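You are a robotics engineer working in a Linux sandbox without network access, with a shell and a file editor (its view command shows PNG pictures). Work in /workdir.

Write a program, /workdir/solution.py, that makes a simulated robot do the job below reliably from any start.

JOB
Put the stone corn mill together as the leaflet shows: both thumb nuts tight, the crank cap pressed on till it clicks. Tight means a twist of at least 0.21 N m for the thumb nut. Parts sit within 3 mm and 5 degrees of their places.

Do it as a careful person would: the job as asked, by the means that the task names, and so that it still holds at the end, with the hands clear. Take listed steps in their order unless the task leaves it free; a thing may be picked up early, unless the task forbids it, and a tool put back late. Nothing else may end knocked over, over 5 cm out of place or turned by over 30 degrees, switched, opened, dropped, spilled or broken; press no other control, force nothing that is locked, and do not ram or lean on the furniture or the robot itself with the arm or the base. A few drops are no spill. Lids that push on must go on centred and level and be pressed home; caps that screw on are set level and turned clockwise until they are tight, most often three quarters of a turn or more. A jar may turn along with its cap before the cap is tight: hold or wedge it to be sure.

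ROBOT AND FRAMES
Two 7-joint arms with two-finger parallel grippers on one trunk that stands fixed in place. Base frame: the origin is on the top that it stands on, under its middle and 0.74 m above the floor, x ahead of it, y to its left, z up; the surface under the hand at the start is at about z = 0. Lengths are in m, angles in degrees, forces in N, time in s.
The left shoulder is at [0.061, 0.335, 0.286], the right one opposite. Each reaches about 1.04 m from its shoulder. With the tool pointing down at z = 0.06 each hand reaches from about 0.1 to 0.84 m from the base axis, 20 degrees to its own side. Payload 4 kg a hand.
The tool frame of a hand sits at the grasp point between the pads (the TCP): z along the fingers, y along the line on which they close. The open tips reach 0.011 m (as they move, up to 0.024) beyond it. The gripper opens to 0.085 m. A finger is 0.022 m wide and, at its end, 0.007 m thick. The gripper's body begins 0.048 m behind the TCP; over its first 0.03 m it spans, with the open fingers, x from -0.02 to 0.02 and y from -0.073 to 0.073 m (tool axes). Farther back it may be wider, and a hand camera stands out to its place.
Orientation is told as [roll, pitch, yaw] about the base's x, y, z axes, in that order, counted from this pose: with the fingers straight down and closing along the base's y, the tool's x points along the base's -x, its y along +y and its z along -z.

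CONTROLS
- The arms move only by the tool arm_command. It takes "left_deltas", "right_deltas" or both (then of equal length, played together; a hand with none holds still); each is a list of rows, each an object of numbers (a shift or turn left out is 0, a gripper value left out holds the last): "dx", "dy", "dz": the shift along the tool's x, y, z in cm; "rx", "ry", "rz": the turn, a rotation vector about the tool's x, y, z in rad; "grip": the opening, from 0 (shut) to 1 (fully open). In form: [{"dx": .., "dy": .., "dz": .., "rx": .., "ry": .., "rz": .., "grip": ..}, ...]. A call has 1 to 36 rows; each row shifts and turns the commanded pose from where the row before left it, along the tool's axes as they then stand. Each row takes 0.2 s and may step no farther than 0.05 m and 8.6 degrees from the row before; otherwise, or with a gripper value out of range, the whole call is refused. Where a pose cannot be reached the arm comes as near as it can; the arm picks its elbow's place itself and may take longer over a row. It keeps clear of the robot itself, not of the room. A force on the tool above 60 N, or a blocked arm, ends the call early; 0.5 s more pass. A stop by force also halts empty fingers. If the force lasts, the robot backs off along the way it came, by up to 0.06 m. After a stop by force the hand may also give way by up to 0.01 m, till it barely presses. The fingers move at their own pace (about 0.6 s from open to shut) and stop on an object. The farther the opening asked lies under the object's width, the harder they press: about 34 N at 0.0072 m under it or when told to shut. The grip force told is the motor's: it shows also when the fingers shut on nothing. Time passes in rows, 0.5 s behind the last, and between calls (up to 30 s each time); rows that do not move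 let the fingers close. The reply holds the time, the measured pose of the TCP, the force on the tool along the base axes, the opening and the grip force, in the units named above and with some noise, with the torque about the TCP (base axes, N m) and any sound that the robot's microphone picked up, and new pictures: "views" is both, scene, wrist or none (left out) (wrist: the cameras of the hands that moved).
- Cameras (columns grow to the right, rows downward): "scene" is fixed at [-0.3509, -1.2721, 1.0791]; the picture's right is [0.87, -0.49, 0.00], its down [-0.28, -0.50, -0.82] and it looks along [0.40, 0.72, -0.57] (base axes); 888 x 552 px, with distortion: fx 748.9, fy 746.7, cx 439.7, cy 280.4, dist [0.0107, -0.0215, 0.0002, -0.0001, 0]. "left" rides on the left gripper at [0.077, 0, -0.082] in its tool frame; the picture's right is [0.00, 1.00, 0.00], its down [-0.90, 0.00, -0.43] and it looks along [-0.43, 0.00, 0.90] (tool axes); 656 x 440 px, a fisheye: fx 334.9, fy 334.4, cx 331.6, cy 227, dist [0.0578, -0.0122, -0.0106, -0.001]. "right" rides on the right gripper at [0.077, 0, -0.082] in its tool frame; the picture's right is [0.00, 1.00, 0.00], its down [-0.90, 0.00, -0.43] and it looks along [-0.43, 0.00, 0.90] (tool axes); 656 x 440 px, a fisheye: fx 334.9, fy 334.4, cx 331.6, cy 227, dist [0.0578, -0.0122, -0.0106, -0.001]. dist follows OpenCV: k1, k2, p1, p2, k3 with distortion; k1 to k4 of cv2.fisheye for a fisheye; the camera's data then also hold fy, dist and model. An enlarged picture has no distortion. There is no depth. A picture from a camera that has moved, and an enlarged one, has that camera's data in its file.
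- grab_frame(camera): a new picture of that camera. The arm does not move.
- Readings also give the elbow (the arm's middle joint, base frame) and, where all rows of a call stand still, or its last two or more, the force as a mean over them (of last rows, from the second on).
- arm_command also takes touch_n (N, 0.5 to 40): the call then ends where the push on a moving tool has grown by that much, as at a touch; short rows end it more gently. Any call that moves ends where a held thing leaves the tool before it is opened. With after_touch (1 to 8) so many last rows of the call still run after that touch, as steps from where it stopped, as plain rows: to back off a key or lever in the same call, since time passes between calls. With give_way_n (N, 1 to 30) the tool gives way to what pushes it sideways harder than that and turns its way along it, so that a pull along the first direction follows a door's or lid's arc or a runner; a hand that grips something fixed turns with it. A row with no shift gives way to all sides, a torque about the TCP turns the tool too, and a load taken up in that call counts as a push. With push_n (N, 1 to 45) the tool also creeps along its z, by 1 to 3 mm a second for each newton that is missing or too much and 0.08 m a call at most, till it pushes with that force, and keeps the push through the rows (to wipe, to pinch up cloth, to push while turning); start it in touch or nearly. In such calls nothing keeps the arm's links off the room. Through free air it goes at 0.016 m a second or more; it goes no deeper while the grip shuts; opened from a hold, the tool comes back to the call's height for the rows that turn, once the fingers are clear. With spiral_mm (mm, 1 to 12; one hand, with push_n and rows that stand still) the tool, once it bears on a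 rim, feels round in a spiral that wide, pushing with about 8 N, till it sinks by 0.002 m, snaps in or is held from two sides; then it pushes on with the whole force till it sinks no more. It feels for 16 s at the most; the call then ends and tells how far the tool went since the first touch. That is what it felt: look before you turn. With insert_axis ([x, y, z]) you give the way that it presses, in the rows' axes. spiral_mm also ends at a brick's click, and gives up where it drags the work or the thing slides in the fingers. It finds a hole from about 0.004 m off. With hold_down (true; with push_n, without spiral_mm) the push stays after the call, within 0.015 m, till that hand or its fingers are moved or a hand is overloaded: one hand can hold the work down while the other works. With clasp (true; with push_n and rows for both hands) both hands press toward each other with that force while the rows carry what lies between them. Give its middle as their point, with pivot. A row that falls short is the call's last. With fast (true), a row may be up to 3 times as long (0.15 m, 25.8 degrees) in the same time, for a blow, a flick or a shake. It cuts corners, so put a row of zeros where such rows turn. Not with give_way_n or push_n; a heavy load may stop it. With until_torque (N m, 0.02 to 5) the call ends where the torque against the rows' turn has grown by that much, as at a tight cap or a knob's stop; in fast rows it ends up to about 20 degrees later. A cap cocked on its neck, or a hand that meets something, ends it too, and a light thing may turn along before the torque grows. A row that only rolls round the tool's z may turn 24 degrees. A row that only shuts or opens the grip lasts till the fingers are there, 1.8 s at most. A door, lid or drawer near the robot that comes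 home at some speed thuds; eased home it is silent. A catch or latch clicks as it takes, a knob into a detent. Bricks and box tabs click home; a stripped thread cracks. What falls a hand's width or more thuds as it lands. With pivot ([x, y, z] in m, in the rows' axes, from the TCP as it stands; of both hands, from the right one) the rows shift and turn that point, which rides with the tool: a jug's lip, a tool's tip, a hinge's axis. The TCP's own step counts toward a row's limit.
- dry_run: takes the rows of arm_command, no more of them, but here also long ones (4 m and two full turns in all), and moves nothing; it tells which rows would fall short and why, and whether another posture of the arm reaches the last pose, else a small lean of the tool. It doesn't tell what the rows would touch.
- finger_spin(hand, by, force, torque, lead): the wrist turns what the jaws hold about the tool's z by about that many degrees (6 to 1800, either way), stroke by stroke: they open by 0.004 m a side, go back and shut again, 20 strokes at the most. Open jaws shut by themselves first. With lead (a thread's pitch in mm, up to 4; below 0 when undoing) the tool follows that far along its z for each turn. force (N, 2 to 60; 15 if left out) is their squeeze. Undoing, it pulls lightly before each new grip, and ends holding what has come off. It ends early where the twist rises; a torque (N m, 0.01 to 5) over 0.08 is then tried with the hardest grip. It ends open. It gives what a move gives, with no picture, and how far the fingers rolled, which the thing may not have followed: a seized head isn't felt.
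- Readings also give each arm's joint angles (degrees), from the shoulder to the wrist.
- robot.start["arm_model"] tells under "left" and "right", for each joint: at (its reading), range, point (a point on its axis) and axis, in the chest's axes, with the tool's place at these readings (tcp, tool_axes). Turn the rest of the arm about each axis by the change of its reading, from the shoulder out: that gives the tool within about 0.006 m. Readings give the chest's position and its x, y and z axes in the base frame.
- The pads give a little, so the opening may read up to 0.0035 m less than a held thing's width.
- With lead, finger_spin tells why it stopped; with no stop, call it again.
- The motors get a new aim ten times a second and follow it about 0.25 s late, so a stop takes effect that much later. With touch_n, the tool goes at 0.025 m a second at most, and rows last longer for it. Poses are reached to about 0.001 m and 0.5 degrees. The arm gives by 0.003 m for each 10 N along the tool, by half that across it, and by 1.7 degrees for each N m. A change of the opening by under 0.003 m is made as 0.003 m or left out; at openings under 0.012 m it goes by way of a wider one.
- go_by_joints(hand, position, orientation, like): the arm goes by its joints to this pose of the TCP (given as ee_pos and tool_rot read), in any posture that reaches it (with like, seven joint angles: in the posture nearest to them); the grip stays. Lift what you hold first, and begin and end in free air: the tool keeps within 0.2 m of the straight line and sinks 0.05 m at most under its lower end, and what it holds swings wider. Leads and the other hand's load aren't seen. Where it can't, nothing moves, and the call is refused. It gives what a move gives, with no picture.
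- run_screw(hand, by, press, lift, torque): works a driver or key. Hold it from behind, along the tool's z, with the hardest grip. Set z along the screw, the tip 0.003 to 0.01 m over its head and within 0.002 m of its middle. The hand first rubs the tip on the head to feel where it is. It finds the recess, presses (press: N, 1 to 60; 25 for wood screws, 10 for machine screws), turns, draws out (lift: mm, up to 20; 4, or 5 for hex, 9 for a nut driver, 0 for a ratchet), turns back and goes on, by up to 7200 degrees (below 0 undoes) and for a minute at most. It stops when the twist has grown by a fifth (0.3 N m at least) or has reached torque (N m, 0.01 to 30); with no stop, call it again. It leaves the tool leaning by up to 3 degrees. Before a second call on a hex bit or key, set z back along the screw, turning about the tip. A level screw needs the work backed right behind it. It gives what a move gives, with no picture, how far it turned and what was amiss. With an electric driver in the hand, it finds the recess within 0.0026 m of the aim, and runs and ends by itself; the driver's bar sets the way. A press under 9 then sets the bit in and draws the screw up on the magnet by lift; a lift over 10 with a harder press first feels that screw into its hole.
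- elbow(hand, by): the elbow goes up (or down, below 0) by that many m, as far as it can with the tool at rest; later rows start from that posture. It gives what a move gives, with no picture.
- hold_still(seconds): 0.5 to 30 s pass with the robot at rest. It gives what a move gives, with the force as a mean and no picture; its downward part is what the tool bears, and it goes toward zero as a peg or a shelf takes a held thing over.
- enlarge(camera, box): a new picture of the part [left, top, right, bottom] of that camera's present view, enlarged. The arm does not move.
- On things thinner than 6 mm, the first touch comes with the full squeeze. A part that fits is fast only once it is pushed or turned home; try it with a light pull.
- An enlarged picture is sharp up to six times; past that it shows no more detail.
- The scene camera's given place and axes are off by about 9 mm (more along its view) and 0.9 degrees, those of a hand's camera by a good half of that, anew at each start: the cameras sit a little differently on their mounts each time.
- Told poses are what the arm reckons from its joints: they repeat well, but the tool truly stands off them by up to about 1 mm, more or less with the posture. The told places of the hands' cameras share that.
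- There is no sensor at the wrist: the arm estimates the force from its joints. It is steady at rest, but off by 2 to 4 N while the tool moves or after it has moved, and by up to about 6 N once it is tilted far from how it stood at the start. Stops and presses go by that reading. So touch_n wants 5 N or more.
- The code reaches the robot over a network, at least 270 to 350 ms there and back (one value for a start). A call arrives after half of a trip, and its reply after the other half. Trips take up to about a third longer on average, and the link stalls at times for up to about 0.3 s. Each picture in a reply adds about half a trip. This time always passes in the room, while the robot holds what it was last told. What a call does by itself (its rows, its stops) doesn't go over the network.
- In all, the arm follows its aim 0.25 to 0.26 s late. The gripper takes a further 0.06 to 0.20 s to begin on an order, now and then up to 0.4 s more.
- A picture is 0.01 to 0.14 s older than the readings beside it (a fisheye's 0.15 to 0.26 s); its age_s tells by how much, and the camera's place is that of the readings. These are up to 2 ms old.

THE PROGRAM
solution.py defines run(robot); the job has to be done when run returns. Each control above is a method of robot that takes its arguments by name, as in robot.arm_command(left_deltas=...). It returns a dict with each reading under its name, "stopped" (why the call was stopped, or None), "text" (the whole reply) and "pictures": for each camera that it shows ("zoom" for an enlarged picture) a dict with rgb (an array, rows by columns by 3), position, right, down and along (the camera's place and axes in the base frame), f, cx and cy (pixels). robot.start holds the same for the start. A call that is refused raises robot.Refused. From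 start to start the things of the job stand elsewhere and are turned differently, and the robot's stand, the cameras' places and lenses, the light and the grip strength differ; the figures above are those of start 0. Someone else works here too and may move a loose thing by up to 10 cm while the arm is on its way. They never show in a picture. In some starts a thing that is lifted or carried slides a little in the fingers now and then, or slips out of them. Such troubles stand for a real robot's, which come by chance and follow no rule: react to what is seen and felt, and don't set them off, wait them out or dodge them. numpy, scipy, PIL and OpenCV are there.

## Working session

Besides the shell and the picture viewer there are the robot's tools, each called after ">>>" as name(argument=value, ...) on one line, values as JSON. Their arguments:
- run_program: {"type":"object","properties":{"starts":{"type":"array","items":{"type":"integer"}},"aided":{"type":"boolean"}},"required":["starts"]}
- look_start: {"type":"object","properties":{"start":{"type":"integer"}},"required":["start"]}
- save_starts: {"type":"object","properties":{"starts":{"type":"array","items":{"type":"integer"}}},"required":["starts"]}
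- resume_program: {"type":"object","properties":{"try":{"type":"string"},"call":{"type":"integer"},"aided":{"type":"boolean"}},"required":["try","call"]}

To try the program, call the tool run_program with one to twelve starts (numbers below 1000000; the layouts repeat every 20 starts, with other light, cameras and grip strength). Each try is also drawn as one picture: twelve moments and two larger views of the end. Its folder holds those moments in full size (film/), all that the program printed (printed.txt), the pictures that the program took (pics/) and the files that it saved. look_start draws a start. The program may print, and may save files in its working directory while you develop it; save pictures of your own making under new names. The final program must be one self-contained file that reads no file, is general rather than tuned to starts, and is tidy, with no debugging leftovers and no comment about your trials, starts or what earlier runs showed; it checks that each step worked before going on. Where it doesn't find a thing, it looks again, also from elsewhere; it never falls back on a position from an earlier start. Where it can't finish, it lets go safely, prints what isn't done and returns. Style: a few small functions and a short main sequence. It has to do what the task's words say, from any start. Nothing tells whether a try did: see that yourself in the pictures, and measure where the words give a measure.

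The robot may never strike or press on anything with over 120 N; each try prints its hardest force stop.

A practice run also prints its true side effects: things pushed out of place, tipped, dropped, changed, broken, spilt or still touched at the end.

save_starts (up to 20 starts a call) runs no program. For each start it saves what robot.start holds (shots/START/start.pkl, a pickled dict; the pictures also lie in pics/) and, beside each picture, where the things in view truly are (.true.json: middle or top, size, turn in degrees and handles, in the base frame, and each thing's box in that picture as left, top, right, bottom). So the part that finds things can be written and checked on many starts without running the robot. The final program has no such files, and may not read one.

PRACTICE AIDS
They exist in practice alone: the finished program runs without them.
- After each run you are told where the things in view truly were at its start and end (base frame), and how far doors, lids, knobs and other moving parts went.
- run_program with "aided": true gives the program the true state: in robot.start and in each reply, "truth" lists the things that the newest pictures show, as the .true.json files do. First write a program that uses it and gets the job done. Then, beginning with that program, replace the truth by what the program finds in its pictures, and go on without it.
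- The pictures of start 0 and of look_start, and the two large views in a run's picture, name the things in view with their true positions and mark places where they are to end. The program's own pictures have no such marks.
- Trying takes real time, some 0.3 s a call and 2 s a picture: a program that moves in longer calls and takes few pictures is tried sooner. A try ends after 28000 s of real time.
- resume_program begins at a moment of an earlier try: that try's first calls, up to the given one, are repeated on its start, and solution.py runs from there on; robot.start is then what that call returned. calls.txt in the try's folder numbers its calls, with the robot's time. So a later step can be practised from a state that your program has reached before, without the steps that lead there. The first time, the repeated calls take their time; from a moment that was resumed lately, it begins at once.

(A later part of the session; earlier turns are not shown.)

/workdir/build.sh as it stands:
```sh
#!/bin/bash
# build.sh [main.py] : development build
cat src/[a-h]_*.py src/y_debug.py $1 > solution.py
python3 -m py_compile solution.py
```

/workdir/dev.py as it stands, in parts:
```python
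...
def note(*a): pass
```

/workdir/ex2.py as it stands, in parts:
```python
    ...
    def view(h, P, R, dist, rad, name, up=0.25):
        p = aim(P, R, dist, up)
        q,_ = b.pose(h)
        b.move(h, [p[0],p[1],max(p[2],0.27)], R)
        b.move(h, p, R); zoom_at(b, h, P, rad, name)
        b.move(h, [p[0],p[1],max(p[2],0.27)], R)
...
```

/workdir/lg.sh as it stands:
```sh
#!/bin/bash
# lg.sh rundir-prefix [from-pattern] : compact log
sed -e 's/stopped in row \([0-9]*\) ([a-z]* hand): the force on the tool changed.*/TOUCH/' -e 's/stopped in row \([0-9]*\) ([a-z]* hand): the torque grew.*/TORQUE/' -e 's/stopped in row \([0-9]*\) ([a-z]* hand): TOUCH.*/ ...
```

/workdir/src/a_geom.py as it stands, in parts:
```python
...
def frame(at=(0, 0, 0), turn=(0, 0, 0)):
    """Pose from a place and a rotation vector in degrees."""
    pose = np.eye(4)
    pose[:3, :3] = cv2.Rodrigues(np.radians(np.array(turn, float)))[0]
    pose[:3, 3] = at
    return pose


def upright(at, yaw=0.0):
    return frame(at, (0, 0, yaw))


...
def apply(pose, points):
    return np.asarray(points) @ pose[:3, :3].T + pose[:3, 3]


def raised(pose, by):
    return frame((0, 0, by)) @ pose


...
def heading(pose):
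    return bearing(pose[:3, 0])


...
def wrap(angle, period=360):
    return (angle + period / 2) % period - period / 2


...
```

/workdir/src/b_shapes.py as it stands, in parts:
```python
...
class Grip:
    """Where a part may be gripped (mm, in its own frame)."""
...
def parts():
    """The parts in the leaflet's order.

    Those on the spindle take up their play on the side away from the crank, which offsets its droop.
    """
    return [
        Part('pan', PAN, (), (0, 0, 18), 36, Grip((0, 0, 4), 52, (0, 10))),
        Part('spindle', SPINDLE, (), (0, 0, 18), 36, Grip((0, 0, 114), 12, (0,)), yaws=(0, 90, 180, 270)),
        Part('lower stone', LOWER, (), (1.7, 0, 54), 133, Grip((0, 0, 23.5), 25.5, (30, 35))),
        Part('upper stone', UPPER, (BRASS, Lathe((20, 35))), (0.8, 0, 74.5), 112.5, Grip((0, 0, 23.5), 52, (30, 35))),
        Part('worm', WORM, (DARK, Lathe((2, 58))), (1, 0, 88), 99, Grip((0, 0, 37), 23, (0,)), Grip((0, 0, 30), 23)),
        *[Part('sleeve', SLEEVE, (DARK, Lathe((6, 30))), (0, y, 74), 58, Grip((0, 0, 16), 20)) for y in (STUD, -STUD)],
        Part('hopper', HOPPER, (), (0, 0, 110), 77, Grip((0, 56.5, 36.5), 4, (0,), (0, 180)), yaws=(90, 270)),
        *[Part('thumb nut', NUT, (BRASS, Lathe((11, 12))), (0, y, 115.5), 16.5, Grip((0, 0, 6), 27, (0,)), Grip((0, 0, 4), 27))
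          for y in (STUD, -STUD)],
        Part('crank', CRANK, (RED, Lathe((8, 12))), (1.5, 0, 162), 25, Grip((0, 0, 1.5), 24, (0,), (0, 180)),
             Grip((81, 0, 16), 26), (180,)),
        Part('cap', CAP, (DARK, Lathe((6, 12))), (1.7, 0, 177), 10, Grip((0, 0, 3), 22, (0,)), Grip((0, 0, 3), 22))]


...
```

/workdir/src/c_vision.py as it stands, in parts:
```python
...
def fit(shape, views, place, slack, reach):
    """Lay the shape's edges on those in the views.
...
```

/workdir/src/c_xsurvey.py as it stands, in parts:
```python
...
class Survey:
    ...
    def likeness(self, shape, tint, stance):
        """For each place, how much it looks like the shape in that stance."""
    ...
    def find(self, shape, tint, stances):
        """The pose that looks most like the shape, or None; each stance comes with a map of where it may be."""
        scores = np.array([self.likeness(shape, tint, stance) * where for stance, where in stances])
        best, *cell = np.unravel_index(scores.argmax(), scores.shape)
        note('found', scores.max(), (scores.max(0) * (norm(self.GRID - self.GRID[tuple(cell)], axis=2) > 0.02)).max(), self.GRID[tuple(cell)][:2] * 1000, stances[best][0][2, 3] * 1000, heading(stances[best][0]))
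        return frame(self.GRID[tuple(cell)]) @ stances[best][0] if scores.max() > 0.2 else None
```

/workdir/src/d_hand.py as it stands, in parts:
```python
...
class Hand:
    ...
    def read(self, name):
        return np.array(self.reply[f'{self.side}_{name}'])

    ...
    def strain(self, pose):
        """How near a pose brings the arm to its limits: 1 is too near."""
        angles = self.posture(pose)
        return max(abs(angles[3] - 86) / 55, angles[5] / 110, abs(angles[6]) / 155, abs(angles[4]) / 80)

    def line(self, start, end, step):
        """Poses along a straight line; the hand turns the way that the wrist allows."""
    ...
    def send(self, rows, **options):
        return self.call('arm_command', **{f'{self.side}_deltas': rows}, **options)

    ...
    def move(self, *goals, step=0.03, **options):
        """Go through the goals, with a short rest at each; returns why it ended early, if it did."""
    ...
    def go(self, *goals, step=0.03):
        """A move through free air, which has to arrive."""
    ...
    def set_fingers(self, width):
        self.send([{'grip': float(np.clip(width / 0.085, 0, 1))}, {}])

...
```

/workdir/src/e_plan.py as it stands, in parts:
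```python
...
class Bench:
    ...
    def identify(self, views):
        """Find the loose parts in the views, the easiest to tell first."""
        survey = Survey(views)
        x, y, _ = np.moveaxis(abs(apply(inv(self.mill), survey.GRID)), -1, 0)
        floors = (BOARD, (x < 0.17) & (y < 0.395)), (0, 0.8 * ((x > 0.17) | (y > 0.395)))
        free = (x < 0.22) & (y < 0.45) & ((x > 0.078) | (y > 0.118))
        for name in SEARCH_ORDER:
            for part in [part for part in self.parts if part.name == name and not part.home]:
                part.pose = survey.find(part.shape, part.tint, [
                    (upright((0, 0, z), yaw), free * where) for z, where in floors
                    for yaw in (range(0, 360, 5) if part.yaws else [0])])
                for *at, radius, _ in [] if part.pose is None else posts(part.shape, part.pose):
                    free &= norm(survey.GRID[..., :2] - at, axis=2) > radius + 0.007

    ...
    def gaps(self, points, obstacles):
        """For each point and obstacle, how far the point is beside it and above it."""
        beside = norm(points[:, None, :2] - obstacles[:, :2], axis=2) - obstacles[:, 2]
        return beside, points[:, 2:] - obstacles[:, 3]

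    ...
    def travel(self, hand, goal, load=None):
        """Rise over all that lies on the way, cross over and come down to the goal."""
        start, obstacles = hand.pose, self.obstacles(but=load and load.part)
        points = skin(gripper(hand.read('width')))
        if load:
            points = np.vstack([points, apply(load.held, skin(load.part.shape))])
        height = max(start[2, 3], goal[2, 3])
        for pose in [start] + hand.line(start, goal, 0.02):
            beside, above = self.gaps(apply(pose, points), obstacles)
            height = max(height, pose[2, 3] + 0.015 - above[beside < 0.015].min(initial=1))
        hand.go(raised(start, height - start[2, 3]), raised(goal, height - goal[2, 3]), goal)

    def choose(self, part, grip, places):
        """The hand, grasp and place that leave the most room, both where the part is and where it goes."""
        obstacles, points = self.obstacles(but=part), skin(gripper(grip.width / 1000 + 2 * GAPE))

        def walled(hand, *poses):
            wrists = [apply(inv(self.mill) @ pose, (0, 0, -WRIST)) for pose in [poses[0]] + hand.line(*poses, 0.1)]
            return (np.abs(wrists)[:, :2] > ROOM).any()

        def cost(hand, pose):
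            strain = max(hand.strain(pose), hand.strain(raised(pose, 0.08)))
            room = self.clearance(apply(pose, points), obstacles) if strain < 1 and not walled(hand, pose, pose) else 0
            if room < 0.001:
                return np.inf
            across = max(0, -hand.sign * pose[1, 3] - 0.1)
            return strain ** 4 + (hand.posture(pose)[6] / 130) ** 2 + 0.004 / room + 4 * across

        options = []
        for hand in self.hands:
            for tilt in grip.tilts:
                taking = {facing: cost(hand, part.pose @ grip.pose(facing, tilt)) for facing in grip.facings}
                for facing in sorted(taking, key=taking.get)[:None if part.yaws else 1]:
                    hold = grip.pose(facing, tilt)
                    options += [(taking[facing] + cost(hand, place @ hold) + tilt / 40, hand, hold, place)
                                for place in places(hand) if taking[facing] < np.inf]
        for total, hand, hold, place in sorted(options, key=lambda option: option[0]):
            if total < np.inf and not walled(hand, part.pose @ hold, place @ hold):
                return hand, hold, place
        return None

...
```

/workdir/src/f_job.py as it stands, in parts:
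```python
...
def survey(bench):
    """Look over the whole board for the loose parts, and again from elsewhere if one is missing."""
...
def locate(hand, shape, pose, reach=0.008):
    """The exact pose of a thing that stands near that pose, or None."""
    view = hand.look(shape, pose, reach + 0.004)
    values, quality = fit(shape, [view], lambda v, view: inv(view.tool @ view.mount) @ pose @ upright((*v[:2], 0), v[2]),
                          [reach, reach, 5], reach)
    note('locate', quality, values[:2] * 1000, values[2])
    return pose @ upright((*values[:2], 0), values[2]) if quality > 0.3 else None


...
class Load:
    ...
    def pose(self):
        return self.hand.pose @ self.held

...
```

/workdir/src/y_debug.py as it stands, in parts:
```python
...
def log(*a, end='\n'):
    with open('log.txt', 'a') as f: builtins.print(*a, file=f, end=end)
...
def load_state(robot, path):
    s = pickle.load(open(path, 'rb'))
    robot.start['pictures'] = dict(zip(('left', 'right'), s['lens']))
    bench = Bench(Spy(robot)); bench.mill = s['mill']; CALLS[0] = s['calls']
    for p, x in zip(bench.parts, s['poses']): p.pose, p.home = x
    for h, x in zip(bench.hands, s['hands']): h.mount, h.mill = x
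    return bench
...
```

View /workdir/v/s5.png

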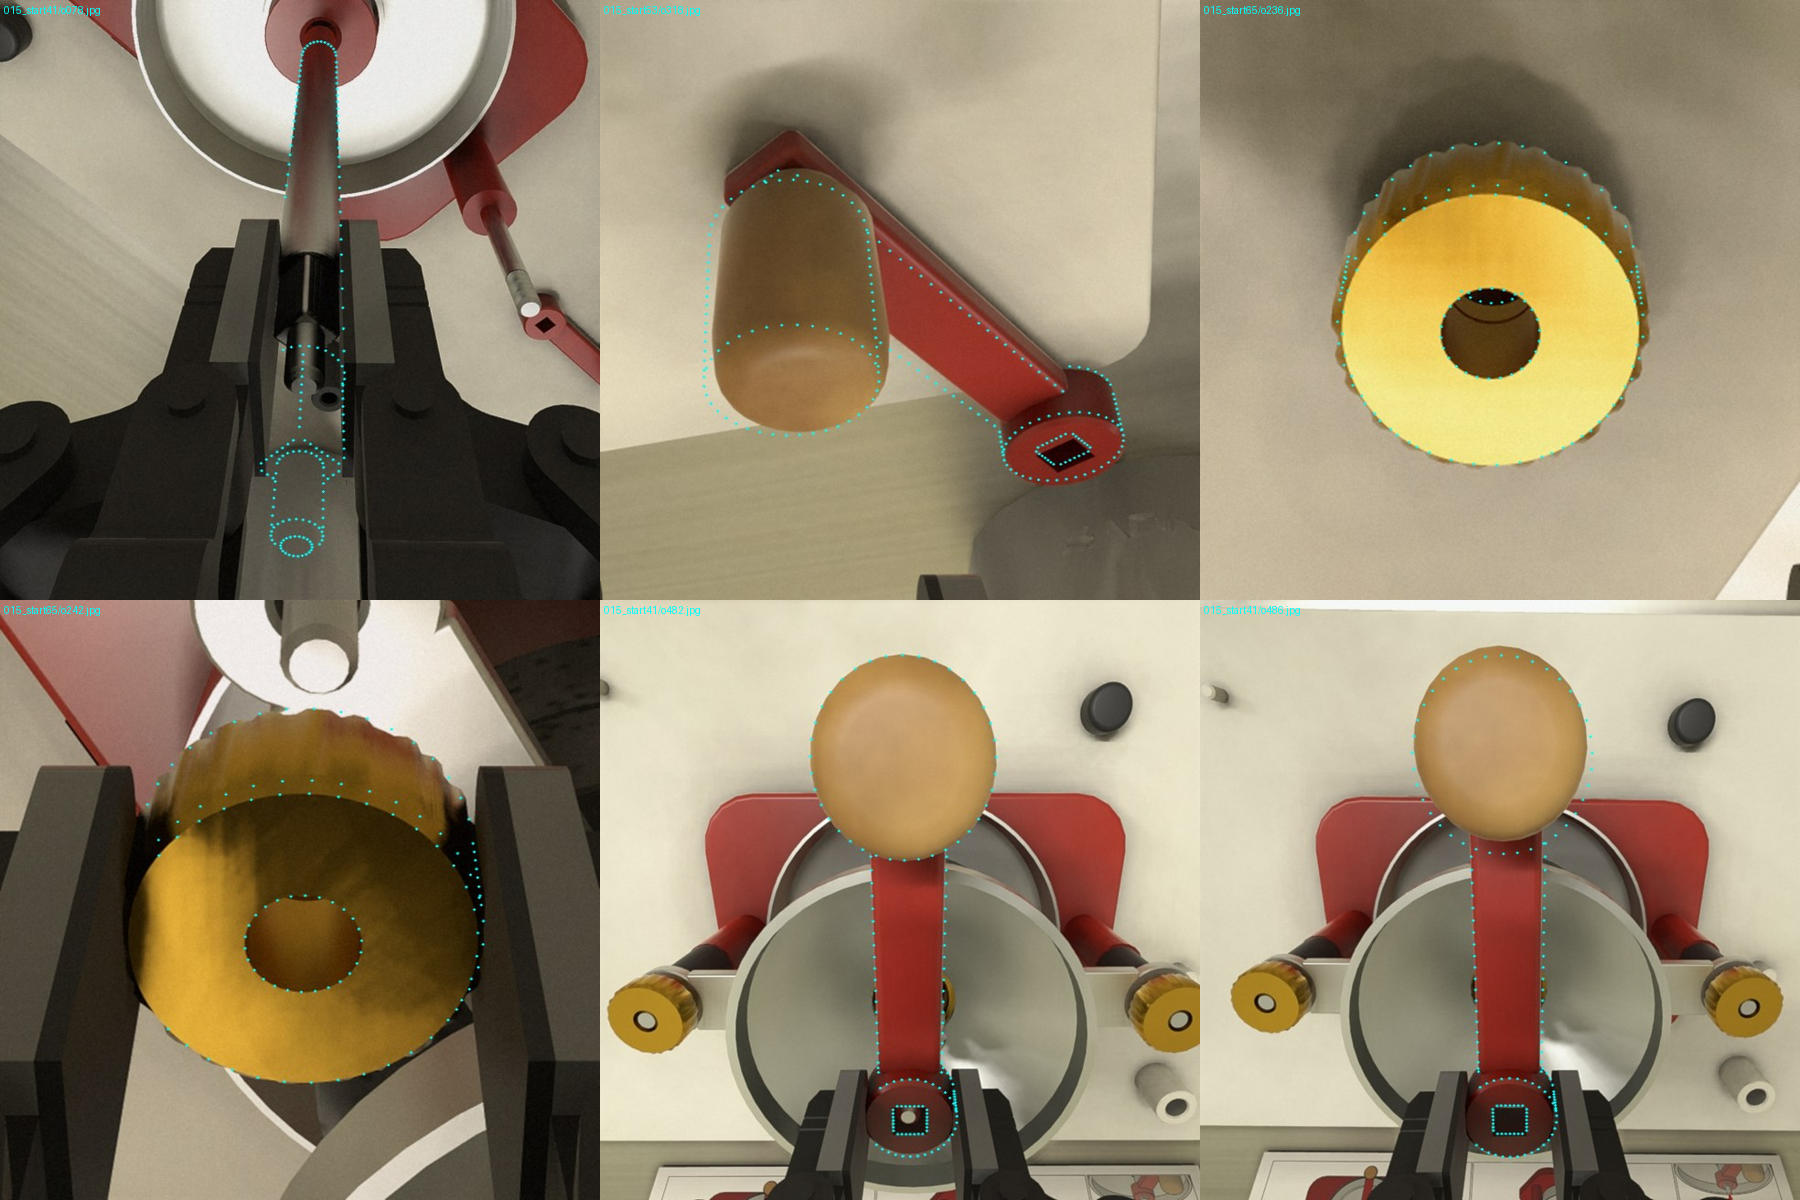

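```bash
cd /workdir && sed -n '290,294p' runs/015_start65/calls.txt; grep -E "^#29[0-3]" runs/015_start65/log.txt | cut -c1-120; ls runs/015_start65/state_*; cat > m5.py <<'E'
def run(robot):
    b = load_state(robot, '/workdir/runs/015_start65/state_' + '232.pkl'); h = b.hands[1]
    def yaw():
        t = [t for t in h.robot.grab_frame(camera='right')['truth'] if t['name'] == 'thumb nut' and t['centre'][2] > 0.1]
        return t and t[0]['yaw']
    for k in range(6):
        h.reply = robot.hold_still(seconds=3); log('still3', h.read('moment'), h.read('ft_force'))
    for k in range(6):
        h.send([{}]); log('one', h.read('moment'))
    log('yaw', yaw())
    h.send([{'rz': float(np.radians(8))}] * 11); log('yaw', yaw(), h.read('moment'))
    for k in range(45):
        h.send([{'rz': float(np.radians(2.5))}])
        h.reply = robot.hold_still(seconds=2)
        log('SCAN', round(heading(h.pose), 1), yaw(), h.read('moment')[2], h.read('width'), h.read('grip_force'))
E
./build.sh m5.py
```

```text
290 780.9 s arm_command
291 786.5 s arm_command
292 788.0 s arm_command
293 793.6 s arm_command
294 795.2 s arm_command
#290 t781 r {'grip': 36.0} p[372.2, 56.7, 157.8] d[0.5, 1.0, 0.6] F[0, 0, 0] w36.1 ey-0.10 q[56, 33, 9, 90, -6, 57, -85]
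#291 t786 r  p[372.4, 56.4, 157.7] d[0.4, 0.4, 0.7] F[1, -1, -2] w36.1 ey-0.17 q[28, 39, -38, 88, 26, 62, 69]  
#292 t788 r {'grip': 0.0} p[371.8, 56.1, 158.1] d[-0.3, -0.0, 0.9] F[-1, -4, 0] w26.3 ey-0.17 q[28, 39, -38, 88, 26, 62,
#293 t794 r {'until_torque': 0.35} p[370.7, 55.9, 156.3] d[-1.0, 0.2, -0.1] F[-2, -4, 1] w26.9 ey-0.11 q[51, 34, 0, 89, 
runs/015_start65/state_114.pkl
runs/015_start65/state_129.pkl
runs/015_start65/state_143.pkl
runs/015_start65/state_166.pkl
runs/015_start65/state_181.pkl
runs/015_start65/state_185.pkl
runs/015_start65/state_207.pkl
runs/015_start65/state_211.pkl
runs/015_start65/state_233.pkl
runs/015_start65/state_370.pkl
runs/015_start65/state_423.pkl
runs/015_start65/state_427.pkl
runs/015_start65/state_482.pkl
runs/015_start65/state_54.pkl
runs/015_start65/state_69.pkl
runs/015_start65/state_83.pkl
runs/015_start65/state_99.pkl
```

```bash
cd /workdir && sed -i "s/'232.pkl'/'233.pkl'/" m5.py && ./build.sh m5.py
```

```text
(no output)
```

>>> resume_program(try="015_start65", call=292, aided=true)

```text
start 65: the program ran to its end; ended at 1021 s after 150 calls; force stops 0; side effects: ml nut1 is still touched; picture: runs/016_start65/film.png
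truly, at the start (base frame, m): masa pan middle [0.509, 0.295, 0.027], turned 109.0 degrees; mill spindle middle [0.482, 0.125, 0.097], turned -90.0 degrees; lower millstone middle [0.269, 0.309, 0.029], turned 14.0 degrees; upper millstone middle [0.277, 0.14, 0.03], turned -90.0 degrees; feed worm middle [0.51, -0.022, 0.041], turned 129.0 degrees; spacer sleeve middle [0.251, -0.407, 0.03], turned 176.0 degrees; spacer sleeve middle [0.232, -0.236, 0.03], turned -15.0 degrees; mill hopper middle [0.485, -0.366, 0.035], turned -151.0 degrees; mill crank middle [0.332, -0.297, 0.034], turned -90.0 degrees; thumb nut middle [0.276, -0.329, 0.021], turned -138.0 degrees; thumb nut middle [0.31, -0.391, 0.021], turned -16.0 degrees; crank cap middle [0.257, 0.03, 0.02], turned -41.0 degrees; mill foot middle [0.372, -0.04, 0.078], turned -90.0 degrees; mill leaflet middle [0.662, -0.04, 0.133], turned -90.0 degrees; white parts board middle [0.372, -0.04, 0.024], turned -90.0 degrees; red salsa jar middle [0.252, -0.535, 0.036], turned -100.0 degrees
truly, at the end (base frame, m): masa pan middle [0.372, -0.04, 0.045], turned 30.0 degrees; mill spindle middle [0.373, -0.04, 0.115], turned -87.0 degrees; lower millstone middle [0.373, -0.039, 0.083], turned 39.0 degrees; upper millstone middle [0.372, -0.04, 0.104], turned -60.0 degrees; feed worm middle [0.373, -0.04, 0.129], turned 128.0 degrees; spacer sleeve middle [0.372, 0.057, 0.104], turned -20.0 degrees; spacer sleeve middle [0.372, -0.136, 0.104], turned -15.0 degrees; mill hopper middle [0.372, -0.039, 0.145], turned -90.0 degrees; mill crank middle [0.332, -0.296, 0.034], turned -90.0 degrees; thumb nut middle [0.276, -0.329, 0.021], turned -138.0 degrees; thumb nut middle [0.372, 0.057, 0.136], turned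 -5.0 degrees; crank cap middle [0.257, 0.03, 0.02], turned -41.0 degrees; mill foot middle [0.372, -0.039, 0.078], turned -90.0 degrees; white parts board middle [0.372, -0.039, 0.024], turned -90.0 degrees; mill leaflet middle [0.662, -0.04, 0.133], turned -90.0 degrees
```

```bash
cd /workdir; grep -v "^#" runs/016_start65/log.txt | cut -c1-100; grep "^#" runs/016_start65/log.txt | tail -3 | cut -c1-150
```

```text
still3 [0.29 0.09 0.08] [-0.9 -3.8  0.1]
still3 [0.3  0.1  0.08] [-0.8 -3.8  0.2]
still3 [0.27 0.09 0.07] [-0.9 -3.6  0.1]
still3 [0.28 0.06 0.09] [-1.  -3.6  0. ]
still3 [0.27 0.09 0.08] [-0.8 -3.6  0.1]
still3 [0.28 0.09 0.08] [-0.9 -3.7 -0.2]
one [0.28 0.09 0.09]
one [0.26 0.08 0.08]
one [0.26 0.11 0.09]
one [0.27 0.05 0.09]
one [0.28 0.09 0.08]
one [0.24 0.09 0.09]
yaw 105.0
yaw 17.0 [ 0.5  -0.08  0.18]
SCAN 50.5 15.0 0.06 0.0263 23.6
SCAN 48.3 12.0 0.02 0.0263 23.5
SCAN 45.6 10.0 0.18 0.0263 23.6
SCAN 43.1 8.0 0.09 0.0269 23.9
SCAN 40.7 6.0 0.19 0.0269 23.5
SCAN 38.2 4.0 0.12 0.0269 23.7
SCAN 35.7 1.0 0.2 0.0269 23.3
SCAN 33.4 -1.0 0.15 0.0269 24.1
SCAN 30.8 -1.0 0.2 0.0272 23.8
SCAN 28.2 -2.0 0.16 0.0272 23.3
SCAN 25.7 -2.0 0.11 0.0277 24.1
SCAN 23.2 -2.0 0.04 0.0277 23.9
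SCAN 20.9 -2.0 0.12 0.028 23.8
SCAN 18.2 -2.0 0.12 0.028 23.7
SCAN 15.6 -2.0 0.2 0.028 23.7
SCAN 13.1 -2.0 -0.06 0.028 24.2
SCAN 10.6 -2.0 0.09 0.028 24.2
SCAN 7.9 -2.0 0.13 0.0277 24.3
SCAN 5.7 -2.0 0.01 0.0277 24.1
SCAN 3.1 -2.0 -0.05 0.0272 24.3
SCAN 0.6 -2.0 -0.04 0.0269 24.2
SCAN -1.9 -2.0 0.17 0.0263 23.3
SCAN -4.2 -2.0 0.23 0.0269 23.6
SCAN -6.8 -3.0 0.18 0.0272 24.1
SCAN -9.1 -3.0 0.2 0.0272 23.6
SCAN -11.8 -3.0 0.23 0.0277 23.5
SCAN -14.2 -3.0 0.23 0.0277 23.5
SCAN -16.7 -4.0 0.08 0.028 24.3
SCAN -19.3 -4.0 0.08 0.028 24.1
SCAN -21.7 -4.0 0.08 0.028 23.8
SCAN -24.3 -4.0 0.0 0.028 23.7
SCAN -26.9 -4.0 0.01 0.028 23.4
SCAN -29.5 -4.0 0.01 0.0277 24.1
SCAN -31.9 -4.0 0.07 0.0277 24.1
SCAN -34.7 -3.0 -0.08 0.0272 24.2
SCAN -37.1 -3.0 -0.03 0.0269 24.3
SCAN -39.3 -3.0 0.14 0.0263 23.7
SCAN -41.7 -3.0 0.22 0.0269 23.7
SCAN -44.2 -4.0 0.14 0.0272 23.9
SCAN -46.8 -4.0 0.18 0.0272 23.9
SCAN -49.0 -4.0 0.16 0.0277 22.8
SCAN -51.8 -4.0 0.12 0.0277 23.8
SCAN -54.2 -5.0 0.14 0.028 24.1
SCAN -56.7 -5.0 0.14 0.028 23.8
SCAN -59.1 -5.0 0.1 0.028 23.4
#283 t1009 r  p[371.5, 56.9, 158.0] d[-0.3, 0.3, -0.1] F[-2, 0, 0] w28.0 ey-0.09 q[59, 34, 13, 89, -8, 58, -98]  
#284 t1014 r  p[371.4, 57.2, 158.0] d[-0.1, 0.3, 0.0] F[-1, -1, 1] w28.0 ey-0.09 q[59, 34, 13, 89, -9, 58, -100]  
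#285 t1018 r  p[371.7, 56.8, 157.9] d[0.3, -0.4, -0.1] F[0, -1, 0] w28.0 ey-0.09 q[60, 34, 14, 89, -9, 58, -102]  
```

```bash
cd /workdir && cat > m5.py <<'E'
def run(robot):
    b = load_state(robot, '/workdir/runs/015_start65/state_233.pkl'); h = b.hands[1]
    def yaw():
        t = [t for t in h.robot.grab_frame(camera='right')['truth'] if t['name'] == 'thumb nut' and t['centre'][2] > 0.1]
        return t and t[0]['yaw']
    base = h.pose.copy(); base[:3, 3] = (0.3718, 0.0561, 0.158); base = upright(base[:3, 3], heading(base)) @ np.diag([1., -1, -1, 1])
    at = lambda a: base @ upright((0, 0, 0), a)
    h.move(at(90)); log('A', yaw())
    def trial(tag, thr, pre=True, span=72):
        h.set_fingers(0.036); h.move(at(30 if pre else 40))
        if pre: h.move(at(40))
        if tag != 'free': h.set_fingers(0)
        m0 = h.read('moment')[2]; a0 = heading(h.pose)
        s = h.move(at(40 + span), until_torque=thr)
        log('T', tag, 'pre' if pre else 'rev', thr, 'STOP' if s else '-', round(wrap(a0 - heading(h.pose)), 1), m0, h.read('moment')[2], h.read('width'), yaw() if tag != 'free' else '')
    for pre in (True, False):
        for thr in (0.05, 0.1, 0.15, 0.2, 0.25): trial('free', thr, pre)
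    for thr in (0.1, 0.15, 0.2, 0.25, 0.3, 0.35, 0.4, 0.45, 0.5, 0.6): trial('nut', thr)
    for tq in (0.2, 0.3, 0.5):
        h.set_fingers(0.036); h.move(at(40))
        r = h.reply = robot.finger_spin(hand='right', by=90, lead=1.25, torque=tq); h.aim = h.pose
        log('SPIN', tq, r['stopped'], [l for l in r['text'].split('\n') if not l.startswith(('left', 'right', 'chest', 'clock'))], yaw())
E
./build.sh m5.py
```

```text
(no output)
```

>>> resume_program(try="015_start65", call=292, aided=true)

```text
start 65: the program ran to its end; ended at 1009 s after 109 calls; force stops 0; side effects: none; picture: runs/017_start65/film.png
truly, at the start (base frame, m): masa pan middle [0.509, 0.295, 0.027], turned 109.0 degrees; mill spindle middle [0.482, 0.125, 0.097], turned -90.0 degrees; lower millstone middle [0.269, 0.309, 0.029], turned 14.0 degrees; upper millstone middle [0.277, 0.14, 0.03], turned -90.0 degrees; feed worm middle [0.51, -0.022, 0.041], turned 129.0 degrees; spacer sleeve middle [0.251, -0.407, 0.03], turned 176.0 degrees; spacer sleeve middle [0.232, -0.236, 0.03], turned -15.0 degrees; mill hopper middle [0.485, -0.366, 0.035], turned -151.0 degrees; mill crank middle [0.332, -0.297, 0.034], turned -90.0 degrees; thumb nut middle [0.276, -0.329, 0.021], turned -138.0 degrees; thumb nut middle [0.31, -0.391, 0.021], turned -16.0 degrees; crank cap middle [0.257, 0.03, 0.02], turned -41.0 degrees; mill foot middle [0.372, -0.04, 0.078], turned -90.0 degrees; mill leaflet middle [0.662, -0.04, 0.133], turned -90.0 degrees; white parts board middle [0.372, -0.04, 0.024], turned -90.0 degrees; red salsa jar middle [0.252, -0.535, 0.036], turned -100.0 degrees
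truly, at the end (base frame, m): masa pan middle [0.372, -0.041, 0.045], turned 30.0 degrees; mill spindle middle [0.373, -0.04, 0.115], turned -87.0 degrees; lower millstone middle [0.373, -0.04, 0.083], turned 39.0 degrees; upper millstone middle [0.372, -0.041, 0.104], turned -60.0 degrees; feed worm middle [0.373, -0.041, 0.129], turned 128.0 degrees; spacer sleeve middle [0.372, 0.056, 0.104], turned -20.0 degrees; spacer sleeve middle [0.372, -0.136, 0.104], turned -15.0 degrees; mill hopper middle [0.372, -0.04, 0.145], turned -90.0 degrees; mill crank middle [0.332, -0.297, 0.034], turned -90.0 degrees; thumb nut middle [0.372, 0.056, 0.136], turned -4.0 degrees; crank cap middle [0.257, 0.03, 0.02], turned -41.0 degrees; mill foot middle [0.372, -0.04, 0.078], turned -90.0 degrees; white parts board middle [0.372, -0.04, 0.024], turned -90.0 degrees; mill leaflet middle [0.662, -0.04, 0.133], turned -90.0 degrees
```

```bash
cd /workdir; grep -v "^#" runs/017_start65/log.txt | cut -c1-260
```

```text
A 15.0
T free pre 0.05 STOP 3.6 -0.02 0.07 0.0361 
T free pre 0.1 - 71.9 0.06 0.07 0.0361 
T free pre 0.15 STOP 6.6 -0.08 0.04 0.0361 
T free pre 0.2 - 72.4 0.03 0.13 0.0361 
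T free pre 0.25 - 72.1 0.05 0.09 0.0361 
T free rev 0.05 STOP 21.6 0.05 0.11 0.0361 
T free rev 0.1 - 71.9 0.13 0.1 0.0361 
T free rev 0.15 - 72.3 0.06 0.12 0.0361 
T free rev 0.2 - 71.9 0.07 -0.04 0.0361 
T free rev 0.25 - 72.0 -0.04 0.11 0.0361 
T nut pre 0.1 STOP 23.8 0.14 -0.12 0.0263 5.0
T nut pre 0.15 STOP 1.4 0.04 -0.04 0.028 5.0
T nut pre 0.2 STOP 2.7 0.11 0.0 0.028 5.0
T nut pre 0.25 STOP 27.7 0.08 -0.07 0.0269 0.0
T nut pre 0.3 STOP 34.7 0.08 0.05 0.0272 0.0
T nut pre 0.35 STOP 33.4 0.08 0.16 0.0272 -1.0
T nut pre 0.4 - 71.9 0.09 0.19 0.0272 -1.0
T nut pre 0.45 - 71.7 0.17 0.29 0.0272 -2.0
T nut pre 0.5 - 71.5 0.04 0.38 0.0272 -2.0
T nut pre 0.6 - 71.8 0.07 0.18 0.0272 -3.0
SPIN 0.2 the twist at the wrist rose to the torque asked for ['fingers rolled: 0.0', 'strokes: 2', 'stopped: the twist at the wrist rose to the torque asked for'] -3.0
SPIN 0.3 None ['fingers rolled: 90.0', 'strokes: 2'] -3.0
SPIN 0.5 None ['fingers rolled: 90.0', 'strokes: 2'] -4.0
```

```bash
cd /workdir && cat > m5.py <<'E'
def run(robot):
    b = load_state(robot, '/workdir/runs/015_start65/state_233.pkl'); h = b.hands[1]
    def yaw():
        t = [t for t in h.robot.grab_frame(camera='right')['truth'] if t['name'] == 'thumb nut' and t['centre'][2] > 0.1]
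        return t and t[0]['yaw']
    base = h.pose.copy(); base[:3, 3] = (0.3718, 0.0561, 0.158); base = upright(base[:3, 3], heading(base)) @ np.diag([1., -1, -1, 1])
    at = lambda a, dz=0: raised(base, dz) @ upright((0, 0, 0), a)
    h.move(at(90)); log('A', yaw())
    def trial(tag, per, n, dz=0, start=40, **k):
        h.set_fingers(0.036); h.move(at(start, dz)); h.set_fingers(0)
        m0 = h.read('moment')[2]; a0 = heading(h.pose); w0 = h.read('width')
        s = h.send([{'rz': float(np.radians(per))}] * n, **k); h.aim = h.pose
        log('T', tag, per, n, k, 'STOP' if s else '-', round(wrap(a0 - heading(h.pose)), 1), m0, h.read('moment')[2], w0, h.read('width'), h.read('grip_force'), h.read('ft_force'), yaw(), h.sounds)
    for _ in range(2): trial('slow', 8, 9)
    for _ in range(4): trial('quick', 23.5, 4)
    for thr in (0.3, 0.4, 0.5, 0.6): trial('quick', 23.5, 4, until_torque=thr)
    for _ in range(2): trial('low', 23.5, 4, dz=-0.004)
    for _ in range(2): trial('high', 23.5, 4, dz=0.004)
    for _ in range(2): trial('push', 8, 9, push_n=15)
    for _ in range(3): trial('crawl', 2, 20)
E
./build.sh m5.py
```

```text
(no output)
```

>>> resume_program(try="015_start65", call=292, aided=true)

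```text
start 65: the program ran to its end; ended at 979 s after 97 calls; force stops 0; side effects: ml nut1 is still touched; picture: runs/018_start65/film.png
truly, at the start (base frame, m): masa pan middle [0.509, 0.295, 0.027], turned 109.0 degrees; mill spindle middle [0.482, 0.125, 0.097], turned -90.0 degrees; lower millstone middle [0.269, 0.309, 0.029], turned 14.0 degrees; upper millstone middle [0.277, 0.14, 0.03], turned -90.0 degrees; feed worm middle [0.51, -0.022, 0.041], turned 129.0 degrees; spacer sleeve middle [0.251, -0.407, 0.03], turned 176.0 degrees; spacer sleeve middle [0.232, -0.236, 0.03], turned -15.0 degrees; mill hopper middle [0.485, -0.366, 0.035], turned -151.0 degrees; mill crank middle [0.332, -0.297, 0.034], turned -90.0 degrees; thumb nut middle [0.276, -0.329, 0.021], turned -138.0 degrees; thumb nut middle [0.31, -0.391, 0.021], turned -16.0 degrees; crank cap middle [0.257, 0.03, 0.02], turned -41.0 degrees; mill foot middle [0.372, -0.04, 0.078], turned -90.0 degrees; mill leaflet middle [0.662, -0.04, 0.133], turned -90.0 degrees; white parts board middle [0.372, -0.04, 0.024], turned -90.0 degrees; red salsa jar middle [0.252, -0.535, 0.036], turned -100.0 degrees
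truly, at the end (base frame, m): masa pan middle [0.372, -0.041, 0.045], turned 30.0 degrees; mill spindle middle [0.373, -0.04, 0.115], turned -87.0 degrees; lower millstone middle [0.373, -0.04, 0.083], turned 39.0 degrees; upper millstone middle [0.372, -0.041, 0.104], turned -60.0 degrees; feed worm middle [0.373, -0.041, 0.129], turned 128.0 degrees; spacer sleeve middle [0.372, 0.056, 0.104], turned -20.0 degrees; spacer sleeve middle [0.372, -0.136, 0.104], turned -15.0 degrees; mill hopper middle [0.371, -0.04, 0.145], turned -90.0 degrees; mill crank middle [0.332, -0.297, 0.034], turned -90.0 degrees; thumb nut middle [0.276, -0.329, 0.021], turned -138.0 degrees; thumb nut middle [0.372, 0.056, 0.136], turned -81.0 degrees; crank cap middle [0.257, 0.03, 0.02], turned -41.0 degrees; mill foot middle [0.372, -0.04, 0.078], turned -90.0 degrees; white parts board middle [0.372, -0.04, 0.024], turned -90.0 degrees; mill leaflet middle [0.662, -0.04, 0.133], turned -90.0 degrees
```

```bash
cd /workdir; grep -v "^#" runs/018_start65/log.txt | cut -c1-260
```

```text
A 15.0
T slow 8 9 {} - 71.6 0.17 0.31 0.028 0.0272 23.4 [ 1.9 -2.7  1.1] -2.0 []
T slow 8 9 {} - 71.8 0.04 0.46 0.0272 0.0272 23.9 [ 2.2 -2.3 -0.4] -2.0 []
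T quick 23.5 4 {} - 94.7 0.14 0.11 0.0272 0.0277 23.4 [-0.7 -5.2 -0.2] -3.0 []
T quick 23.5 4 {} - 94.3 0.06 -0.03 0.0272 0.0277 23.0 [-0.3 -1.3  2.6] -3.0 []
T quick 23.5 4 {} - 94.3 0.12 0.04 0.0272 0.0277 23.8 [-1.5 -0.4 -0.5] -4.0 []
T quick 23.5 4 {} - 94.1 0.18 0.02 0.0272 0.0277 23.0 [-1.3 -0.7 -0.6] -4.0 []
T quick 23.5 4 {'until_torque': 0.3} - 94.1 0.15 0.05 0.0272 0.0277 23.5 [ 0.3 -2.1  3.3] -4.0 []
T quick 23.5 4 {'until_torque': 0.4} - 94.4 0.08 0.06 0.0269 0.0277 23.9 [-1.5  0.   0.4] -4.0 []
T quick 23.5 4 {'until_torque': 0.5} - 94.3 0.06 0.16 0.0269 0.0277 23.6 [-0.9 -3.   1.4] -4.0 []
T quick 23.5 4 {'until_torque': 0.6} - 94.2 0.22 0.01 0.0269 0.0277 23.5 [-0.2 -1.3  0.5] -5.0 []
T low 23.5 4 {} - 93.8 0.04 0.05 0.0269 0.0277 23.7 [ 0.8 -2.4 -1.3] -5.0 []
T low 23.5 4 {} - 94.2 0.19 0.03 0.0269 0.0277 23.8 [-1.  -0.5  0.3] -5.0 []
T high 23.5 4 {} - 94.1 0.03 0.07 0.0269 0.0277 23.2 [-0.2 -2.6  0.3] -5.0 []
T high 23.5 4 {} - 94.1 0.08 0.14 0.0269 0.0277 23.7 [-0.4 -0.2 -1.7] -5.0 []
    TEXT []
T push 8 9 {'push_n': 15} - 71.5 0.11 0.37 0.0269 0.0269 23.8 [-0.3 -0.5 12.2] -41.0 []
    TEXT []
T push 8 9 {'push_n': 15} - 71.3 0.07 0.36 0.0269 0.0269 23.2 [ 3.5  1.2 16.7] -78.0 []
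T crawl 2 20 {} - 39.1 -0.12 0.47 0.028 0.0269 23.2 [2.6 2.  4.7] -81.0 []
T crawl 2 20 {} - 39.3 -0.1 0.51 0.0269 0.0269 23.7 [ 2.9 -0.9 -0.5] -81.0 []
T crawl 2 20 {} - 39.4 0.07 0.38 0.0269 0.0269 24.0 [ 1.8 -1.9 -2.2] -81.0 []
```

```bash
cd /workdir && W=140 ./lg.sh 018_start65 "T high" | sed 's/ ey[-0-9.]*//' | tail -32; grep -n -B2 -A12 "finger_spin" runs/009_start0/printed.txt | cut -c1-170 | head -70
```

```text
#287 t918 r {'grip': 36.0} p[372.3,55.8,162.0] d[0.0,0.0,-0.1] F[0,-2,0] w36.1  
#288 t921 r  p[372.1,56.5,161.8] d[0.3,0.4,-0.2] F[-1,1,0] w36.1  
#289 t923 r {'grip': 0.0} p[371.7,56.3,161.8] d[-0.2,0.1,-0.1] F[-3,0,0] w26.9  
#290 t925 r  p[372.1,56.0,162.0] d[0.3,-0.3,0.1] F[0,0,-2] w27.7  
T high 23.5 4 {} - 94.1 0.08 0.14 0.0269 0.0277 23.7 [-0.4 -0.2 -1.7] -5.0 []
#291 t928 r {'grip': 36.0} p[372.1,56.0,162.0] d[0.0,0.0,0.0] F[0,-1,-2] w36.1  
#292 t931 r  p[371.8,56.0,158.1] d[0.0,-0.1,0.1] F[0,-1,0] w36.1  
#293 t933 r {'grip': 0.0} p[371.6,55.9,158.2] d[-0.2,-0.2,0.2] F[-1,-1,0] w26.9  
#294 t935 r {'push_n': 15} p[373.5,57.2,151.5] d[1.8,1.2,-6.6] F[0,0,12] w26.9  
    TEXT []
T push 8 9 {'push_n': 15} - 71.5 0.11 0.37 0.0269 0.0269 23.8 [-0.3 -0.5 12.2] -41.0 []
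#295 t938 r {'grip': 36.0} p[373.5,57.2,151.4] d[0.0,0.0,-0.1] F[-1,-1,-1] w36.1  
#296 t940 r  p[370.0,55.1,149.0] d[-1.8,-1.0,-9.0] F[1,-2,-2] w36.1  
#297 t942 r {'grip': 0.0} p[371.8,55.4,150.7] d[1.8,0.3,1.7] F[3,0,1] w26.9  
#298 t945 r {'push_n': 15} p[374.0,57.2,151.4] d[2.2,1.8,0.7] F[4,1,17] w26.9  
    TEXT []
T push 8 9 {'push_n': 15} - 71.3 0.07 0.36 0.0269 0.0269 23.2 [ 3.5  1.2 16.7] -78.0 []
#299 t947 r {'grip': 36.0} p[374.0,57.2,151.3] d[0.0,0.0,-0.1] F[0,-1,0] w36.1  
#300 t950 r  p[368.4,54.1,148.4] d[-3.4,-2.0,-9.6] F[-1,-1,-1] w36.1  
#301 t952 r {'grip': 0.0} p[371.2,54.8,148.7] d[2.8,0.7,0.3] F[4,0,-1] w28.0  
#302 t957 r  p[371.1,55.3,151.3] d[-0.1,0.5,2.6] F[3,2,5] w26.9  
T crawl 2 20 {} - 39.1 -0.12 0.47 0.028 0.0269 23.2 [2.6 2.  4.7] -81.0 []
#303 t959 r {'grip': 36.0} p[371.1,55.3,151.3] d[0.0,0.0,0.0] F[-2,-1,0] w36.1  
#304 t962 r  p[369.5,55.3,155.2] d[-2.3,-0.8,-2.8] F[1,0,-1] w36.1  
#305 t963 r {'grip': 0.0} p[371.7,55.3,155.3] d[2.2,0.0,0.1] F[3,1,-1] w26.9  
#306 t968 r  p[370.7,54.7,155.1] d[-1.0,-0.6,-0.2] F[3,-1,0] w26.9  
T crawl 2 20 {} - 39.3 -0.1 0.51 0.0269 0.0269 23.7 [ 2.9 -0.9 -0.5] -81.0 []
#307 t970 r {'grip': 36.0} p[368.8,54.5,155.4] d[-1.9,-0.2,0.3] F[-1,-1,-1] w36.1  
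#308 t972 r  p[371.9,57.1,157.5] d[0.1,1.0,-0.5] F[0,-1,0] w36.1  
#309 t974 r {'grip': 0.0} p[371.5,56.8,157.2] d[-0.3,0.4,-0.6] F[-2,-1,0] w26.9  
#310 t978 r  p[372.0,56.5,157.1] d[0.3,-0.1,-0.5] F[2,-2,-2] w26.9  
T crawl 2 20 {} - 39.4 0.07 0.38 0.0269 0.0269 24.0 [ 1.8 -1.9 -2.2] -81.0 []
37-#203 t432 r {'push_n': 5} p[372.4, 56.7, 164.6] d[0.1, -0.4, -0.5] F[0, -2, 4] w27.0 q[45, 34, -10, 86, 7, 61, -86]  
38-    above 6.62 [-0.07, 0.24, 0.15]
39:#204 t496 r finger_spin{'by': 1800, 'lead': 1.25, 'torque': 0.3} p[372.5, 57.0, 162.0] d[0.1, 0.3, -2.6] F[1, 1, -1] w40.7 q[79, 40, 48, 88, -30, 67, -175]  {'fingers 
40-    TEXT ['fingers rolled: 840.0', 'strokes: 6']
41-    above 4.01 [-0.12, 0.18, 0.24]
42:#206 t557 r finger_spin{'by': 1800, 'lead': 1.25, 'torque': 0.3} p[372.4, 56.8, 159.8] d[-0.1, -0.2, -2.2] F[0, 1, -1] w40.7 q[78, 40, 46, 88, -30, 66, -176]  {'finger
43-    TEXT ['fingers rolled: 720.0', 'strokes: 5']
44-    above 1.81 [-0.18, -0.06, 0.27]
45-#208 t559 r {'grip': 39.0} p[372.3, 56.8, 159.7] d[-0.1, 0.0, -0.1] F[0, 1, 0] w40.7 q[78, 40, 46, 88, -30, 66, -176]  
46-#209 t560 r  p[372.2, 56.0, 219.9] d[-0.2, -0.8, 0.1] F[0, 1, -1] w38.0 q[82, 38, 54, 83, -30, 76, -175]  
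47-    (o210)    locate 0.55 [-1.51, -0.63] -0.0
48-== state 9 after call 210
49-===== right nut
50-#211 t563 l  p[419.7, 299.7, 339.8] d[-0.3, -0.2, -0.2] F[-1, -1, 2] w65.0 q[15, 7, 12, 93, -1, 80, -3]  
51-#212 t564 r {'grip': 39.0} p[372.1, 56.1, 219.9] d[-0.2, -0.4, 0.1] F[0, 1, -1] w38.0 q[82, 38, 54, 83, -30, 76, -175]  
52-#213 t568 r  p[351.2, -100.9, 236.6] d[40.2, 295.1, 153.8] F[1, 3, 0] w38.0 q[83, 72, 126, 107, -59, 117, -175]  
53-Traceback (most recent call last):
54-  File "<frozen runpy>", line 203, in _run_module_as_main
```

```bash
cd /workdir && python3 - <<'E'
def sub(path, old, new):
    s=open(path).read(); assert s.count(old)==1, (path, old, s.count(old)); open(path,'w').write(s.replace(old,new))
def between(path, a, b, new):
    s=open(path).read(); i=s.index(a); j=s.index(b, i); open(path,'w').write(s[:i]+new+s[j:])

between('src/c_xsurvey.py', "        scores = np.array([self.likeness", "if scores.max() > 0.2 else None\n", '''        best, pose = 0.2, None
        for stance, where in stances:
            score = self.likeness(shape, tint, stance) * where
            if score.max() > best:
                best, pose = score.max(), frame(self.GRID.reshape(-1, 3)[score.argmax()]) @ stance
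        note('found', best, None if pose is None else pose[:3, 3] * 1000, None if pose is None else heading(pose))
        return pose''')
sub('src/c_xsurvey.py', "return poseif scores.max() > 0.2 else None\n", "return pose\n")
sub('src/c_xsurvey.py', '''        """The pose that looks most like the shape, or None; each stance comes with a map of where it may be."""''', '''        """The pose that looks most like the shape, or None; each stance comes with a map of its odds."""''')
sub('src/e_plan.py', '''                part.pose = survey.find(part.shape, part.tint, [
                    (upright((0, 0, z), yaw), free * where) for z, where in floors
                    for yaw in (range(0, 360, 5) if part.yaws else [0])])
''', '''                part.pose = survey.find(part.shape, part.tint, (
                    (upright((0, 0, z), yaw), free * odds) for z, odds in floors
                    for yaw in (range(0, 360, 5) if part.yaws else [0])))
''')
between('src/e_plan.py', "        height = max(start[2, 3], goal[2, 3])", "\n    def choose", '''        height = 0
        for pose in [start] + hand.line(start, goal, 0.02):
            beside, above = self.gaps(apply(pose, points), obstacles)
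            height = max(height, pose[2, 3] + 0.03 - above[beside < 0.015].min(initial=1))
        hand.go(*[raised(pose, max(height - pose[2, 3], 0)) for pose in (start, goal)], goal)
''')
sub('src/e_plan.py', "hand.strain(raised(pose, 0.08)))", "hand.strain(raised(pose, max(0.25 - pose[2, 3], 0.08))))")
sub('src/b_shapes.py', "Grip((0, 0, 114), 12", "Grip((0, 0, 106), 12")

# several starting guesses for a fit
s=open('src/c_vision.py').read().rstrip('\n')+'''


def refine(shape, view, guesses, slack, reach, pivot=(0, 0, 0)):
    """The pose near one of the guesses that fits the view best, and how well it does.

    `slack` is for shifts along and turns about the shape's own axes, through the pivot.
    """
    def moved(guess, values):
        return guess @ frame(pivot) @ frame(values[:3], values[3:]) @ inv(frame(pivot))

    results = []
    for guess in guesses:
        values, quality = fit(shape, [view], lambda v, view: inv(view.tool @ view.mount) @ moved(guess, v), slack, reach)
        results.append((moved(guess, values), quality))
    return max(results, key=lambda result: result[1])

'''
open('src/c_vision.py','w').write(s)
E
sed -n '/^def locate/,/^# ---.*handling/p' src/f_job.py | head -30
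```

```text
def locate(hand, shape, pose, reach=0.008):
    """The exact pose of a thing that stands near that pose, or None."""
    view = hand.look(shape, pose, reach + 0.004)
    values, quality = fit(shape, [view], lambda v, view: inv(view.tool @ view.mount) @ pose @ upright((*v[:2], 0), v[2]),
                          [reach, reach, 5], reach)
    note('locate', quality, values[:2] * 1000, values[2])
    return pose @ upright((*values[:2], 0), values[2]) if quality > 0.3 else None


def is_seated(hand, part, seat):
    """Whether the camera shows the part down on its seat."""
    rest = seat @ frame(turn=(0, DROOP * (part.name == 'crank'), 0))
    view = hand.look(part.shape, rest, 0.008)
    values, quality = fit(part.shape, [view], lambda v, view: inv(view.tool @ view.mount) @ rest @ frame(v[:3], v[3:]),
                          [0.002, 0.002, 0.002, 1, 1, 3], 0.005)
    note('seated', quality, apply(inv(hand.mill) @ rest, values[:3]) * 1000 - np.array(part.seat) * (0, 1, 1), values[3:])
    return quality > 0.35 and abs(values[2]) < 0.003 and norm(values[:2]) < 0.005


# ------------------------------------------------------------------ handling
```

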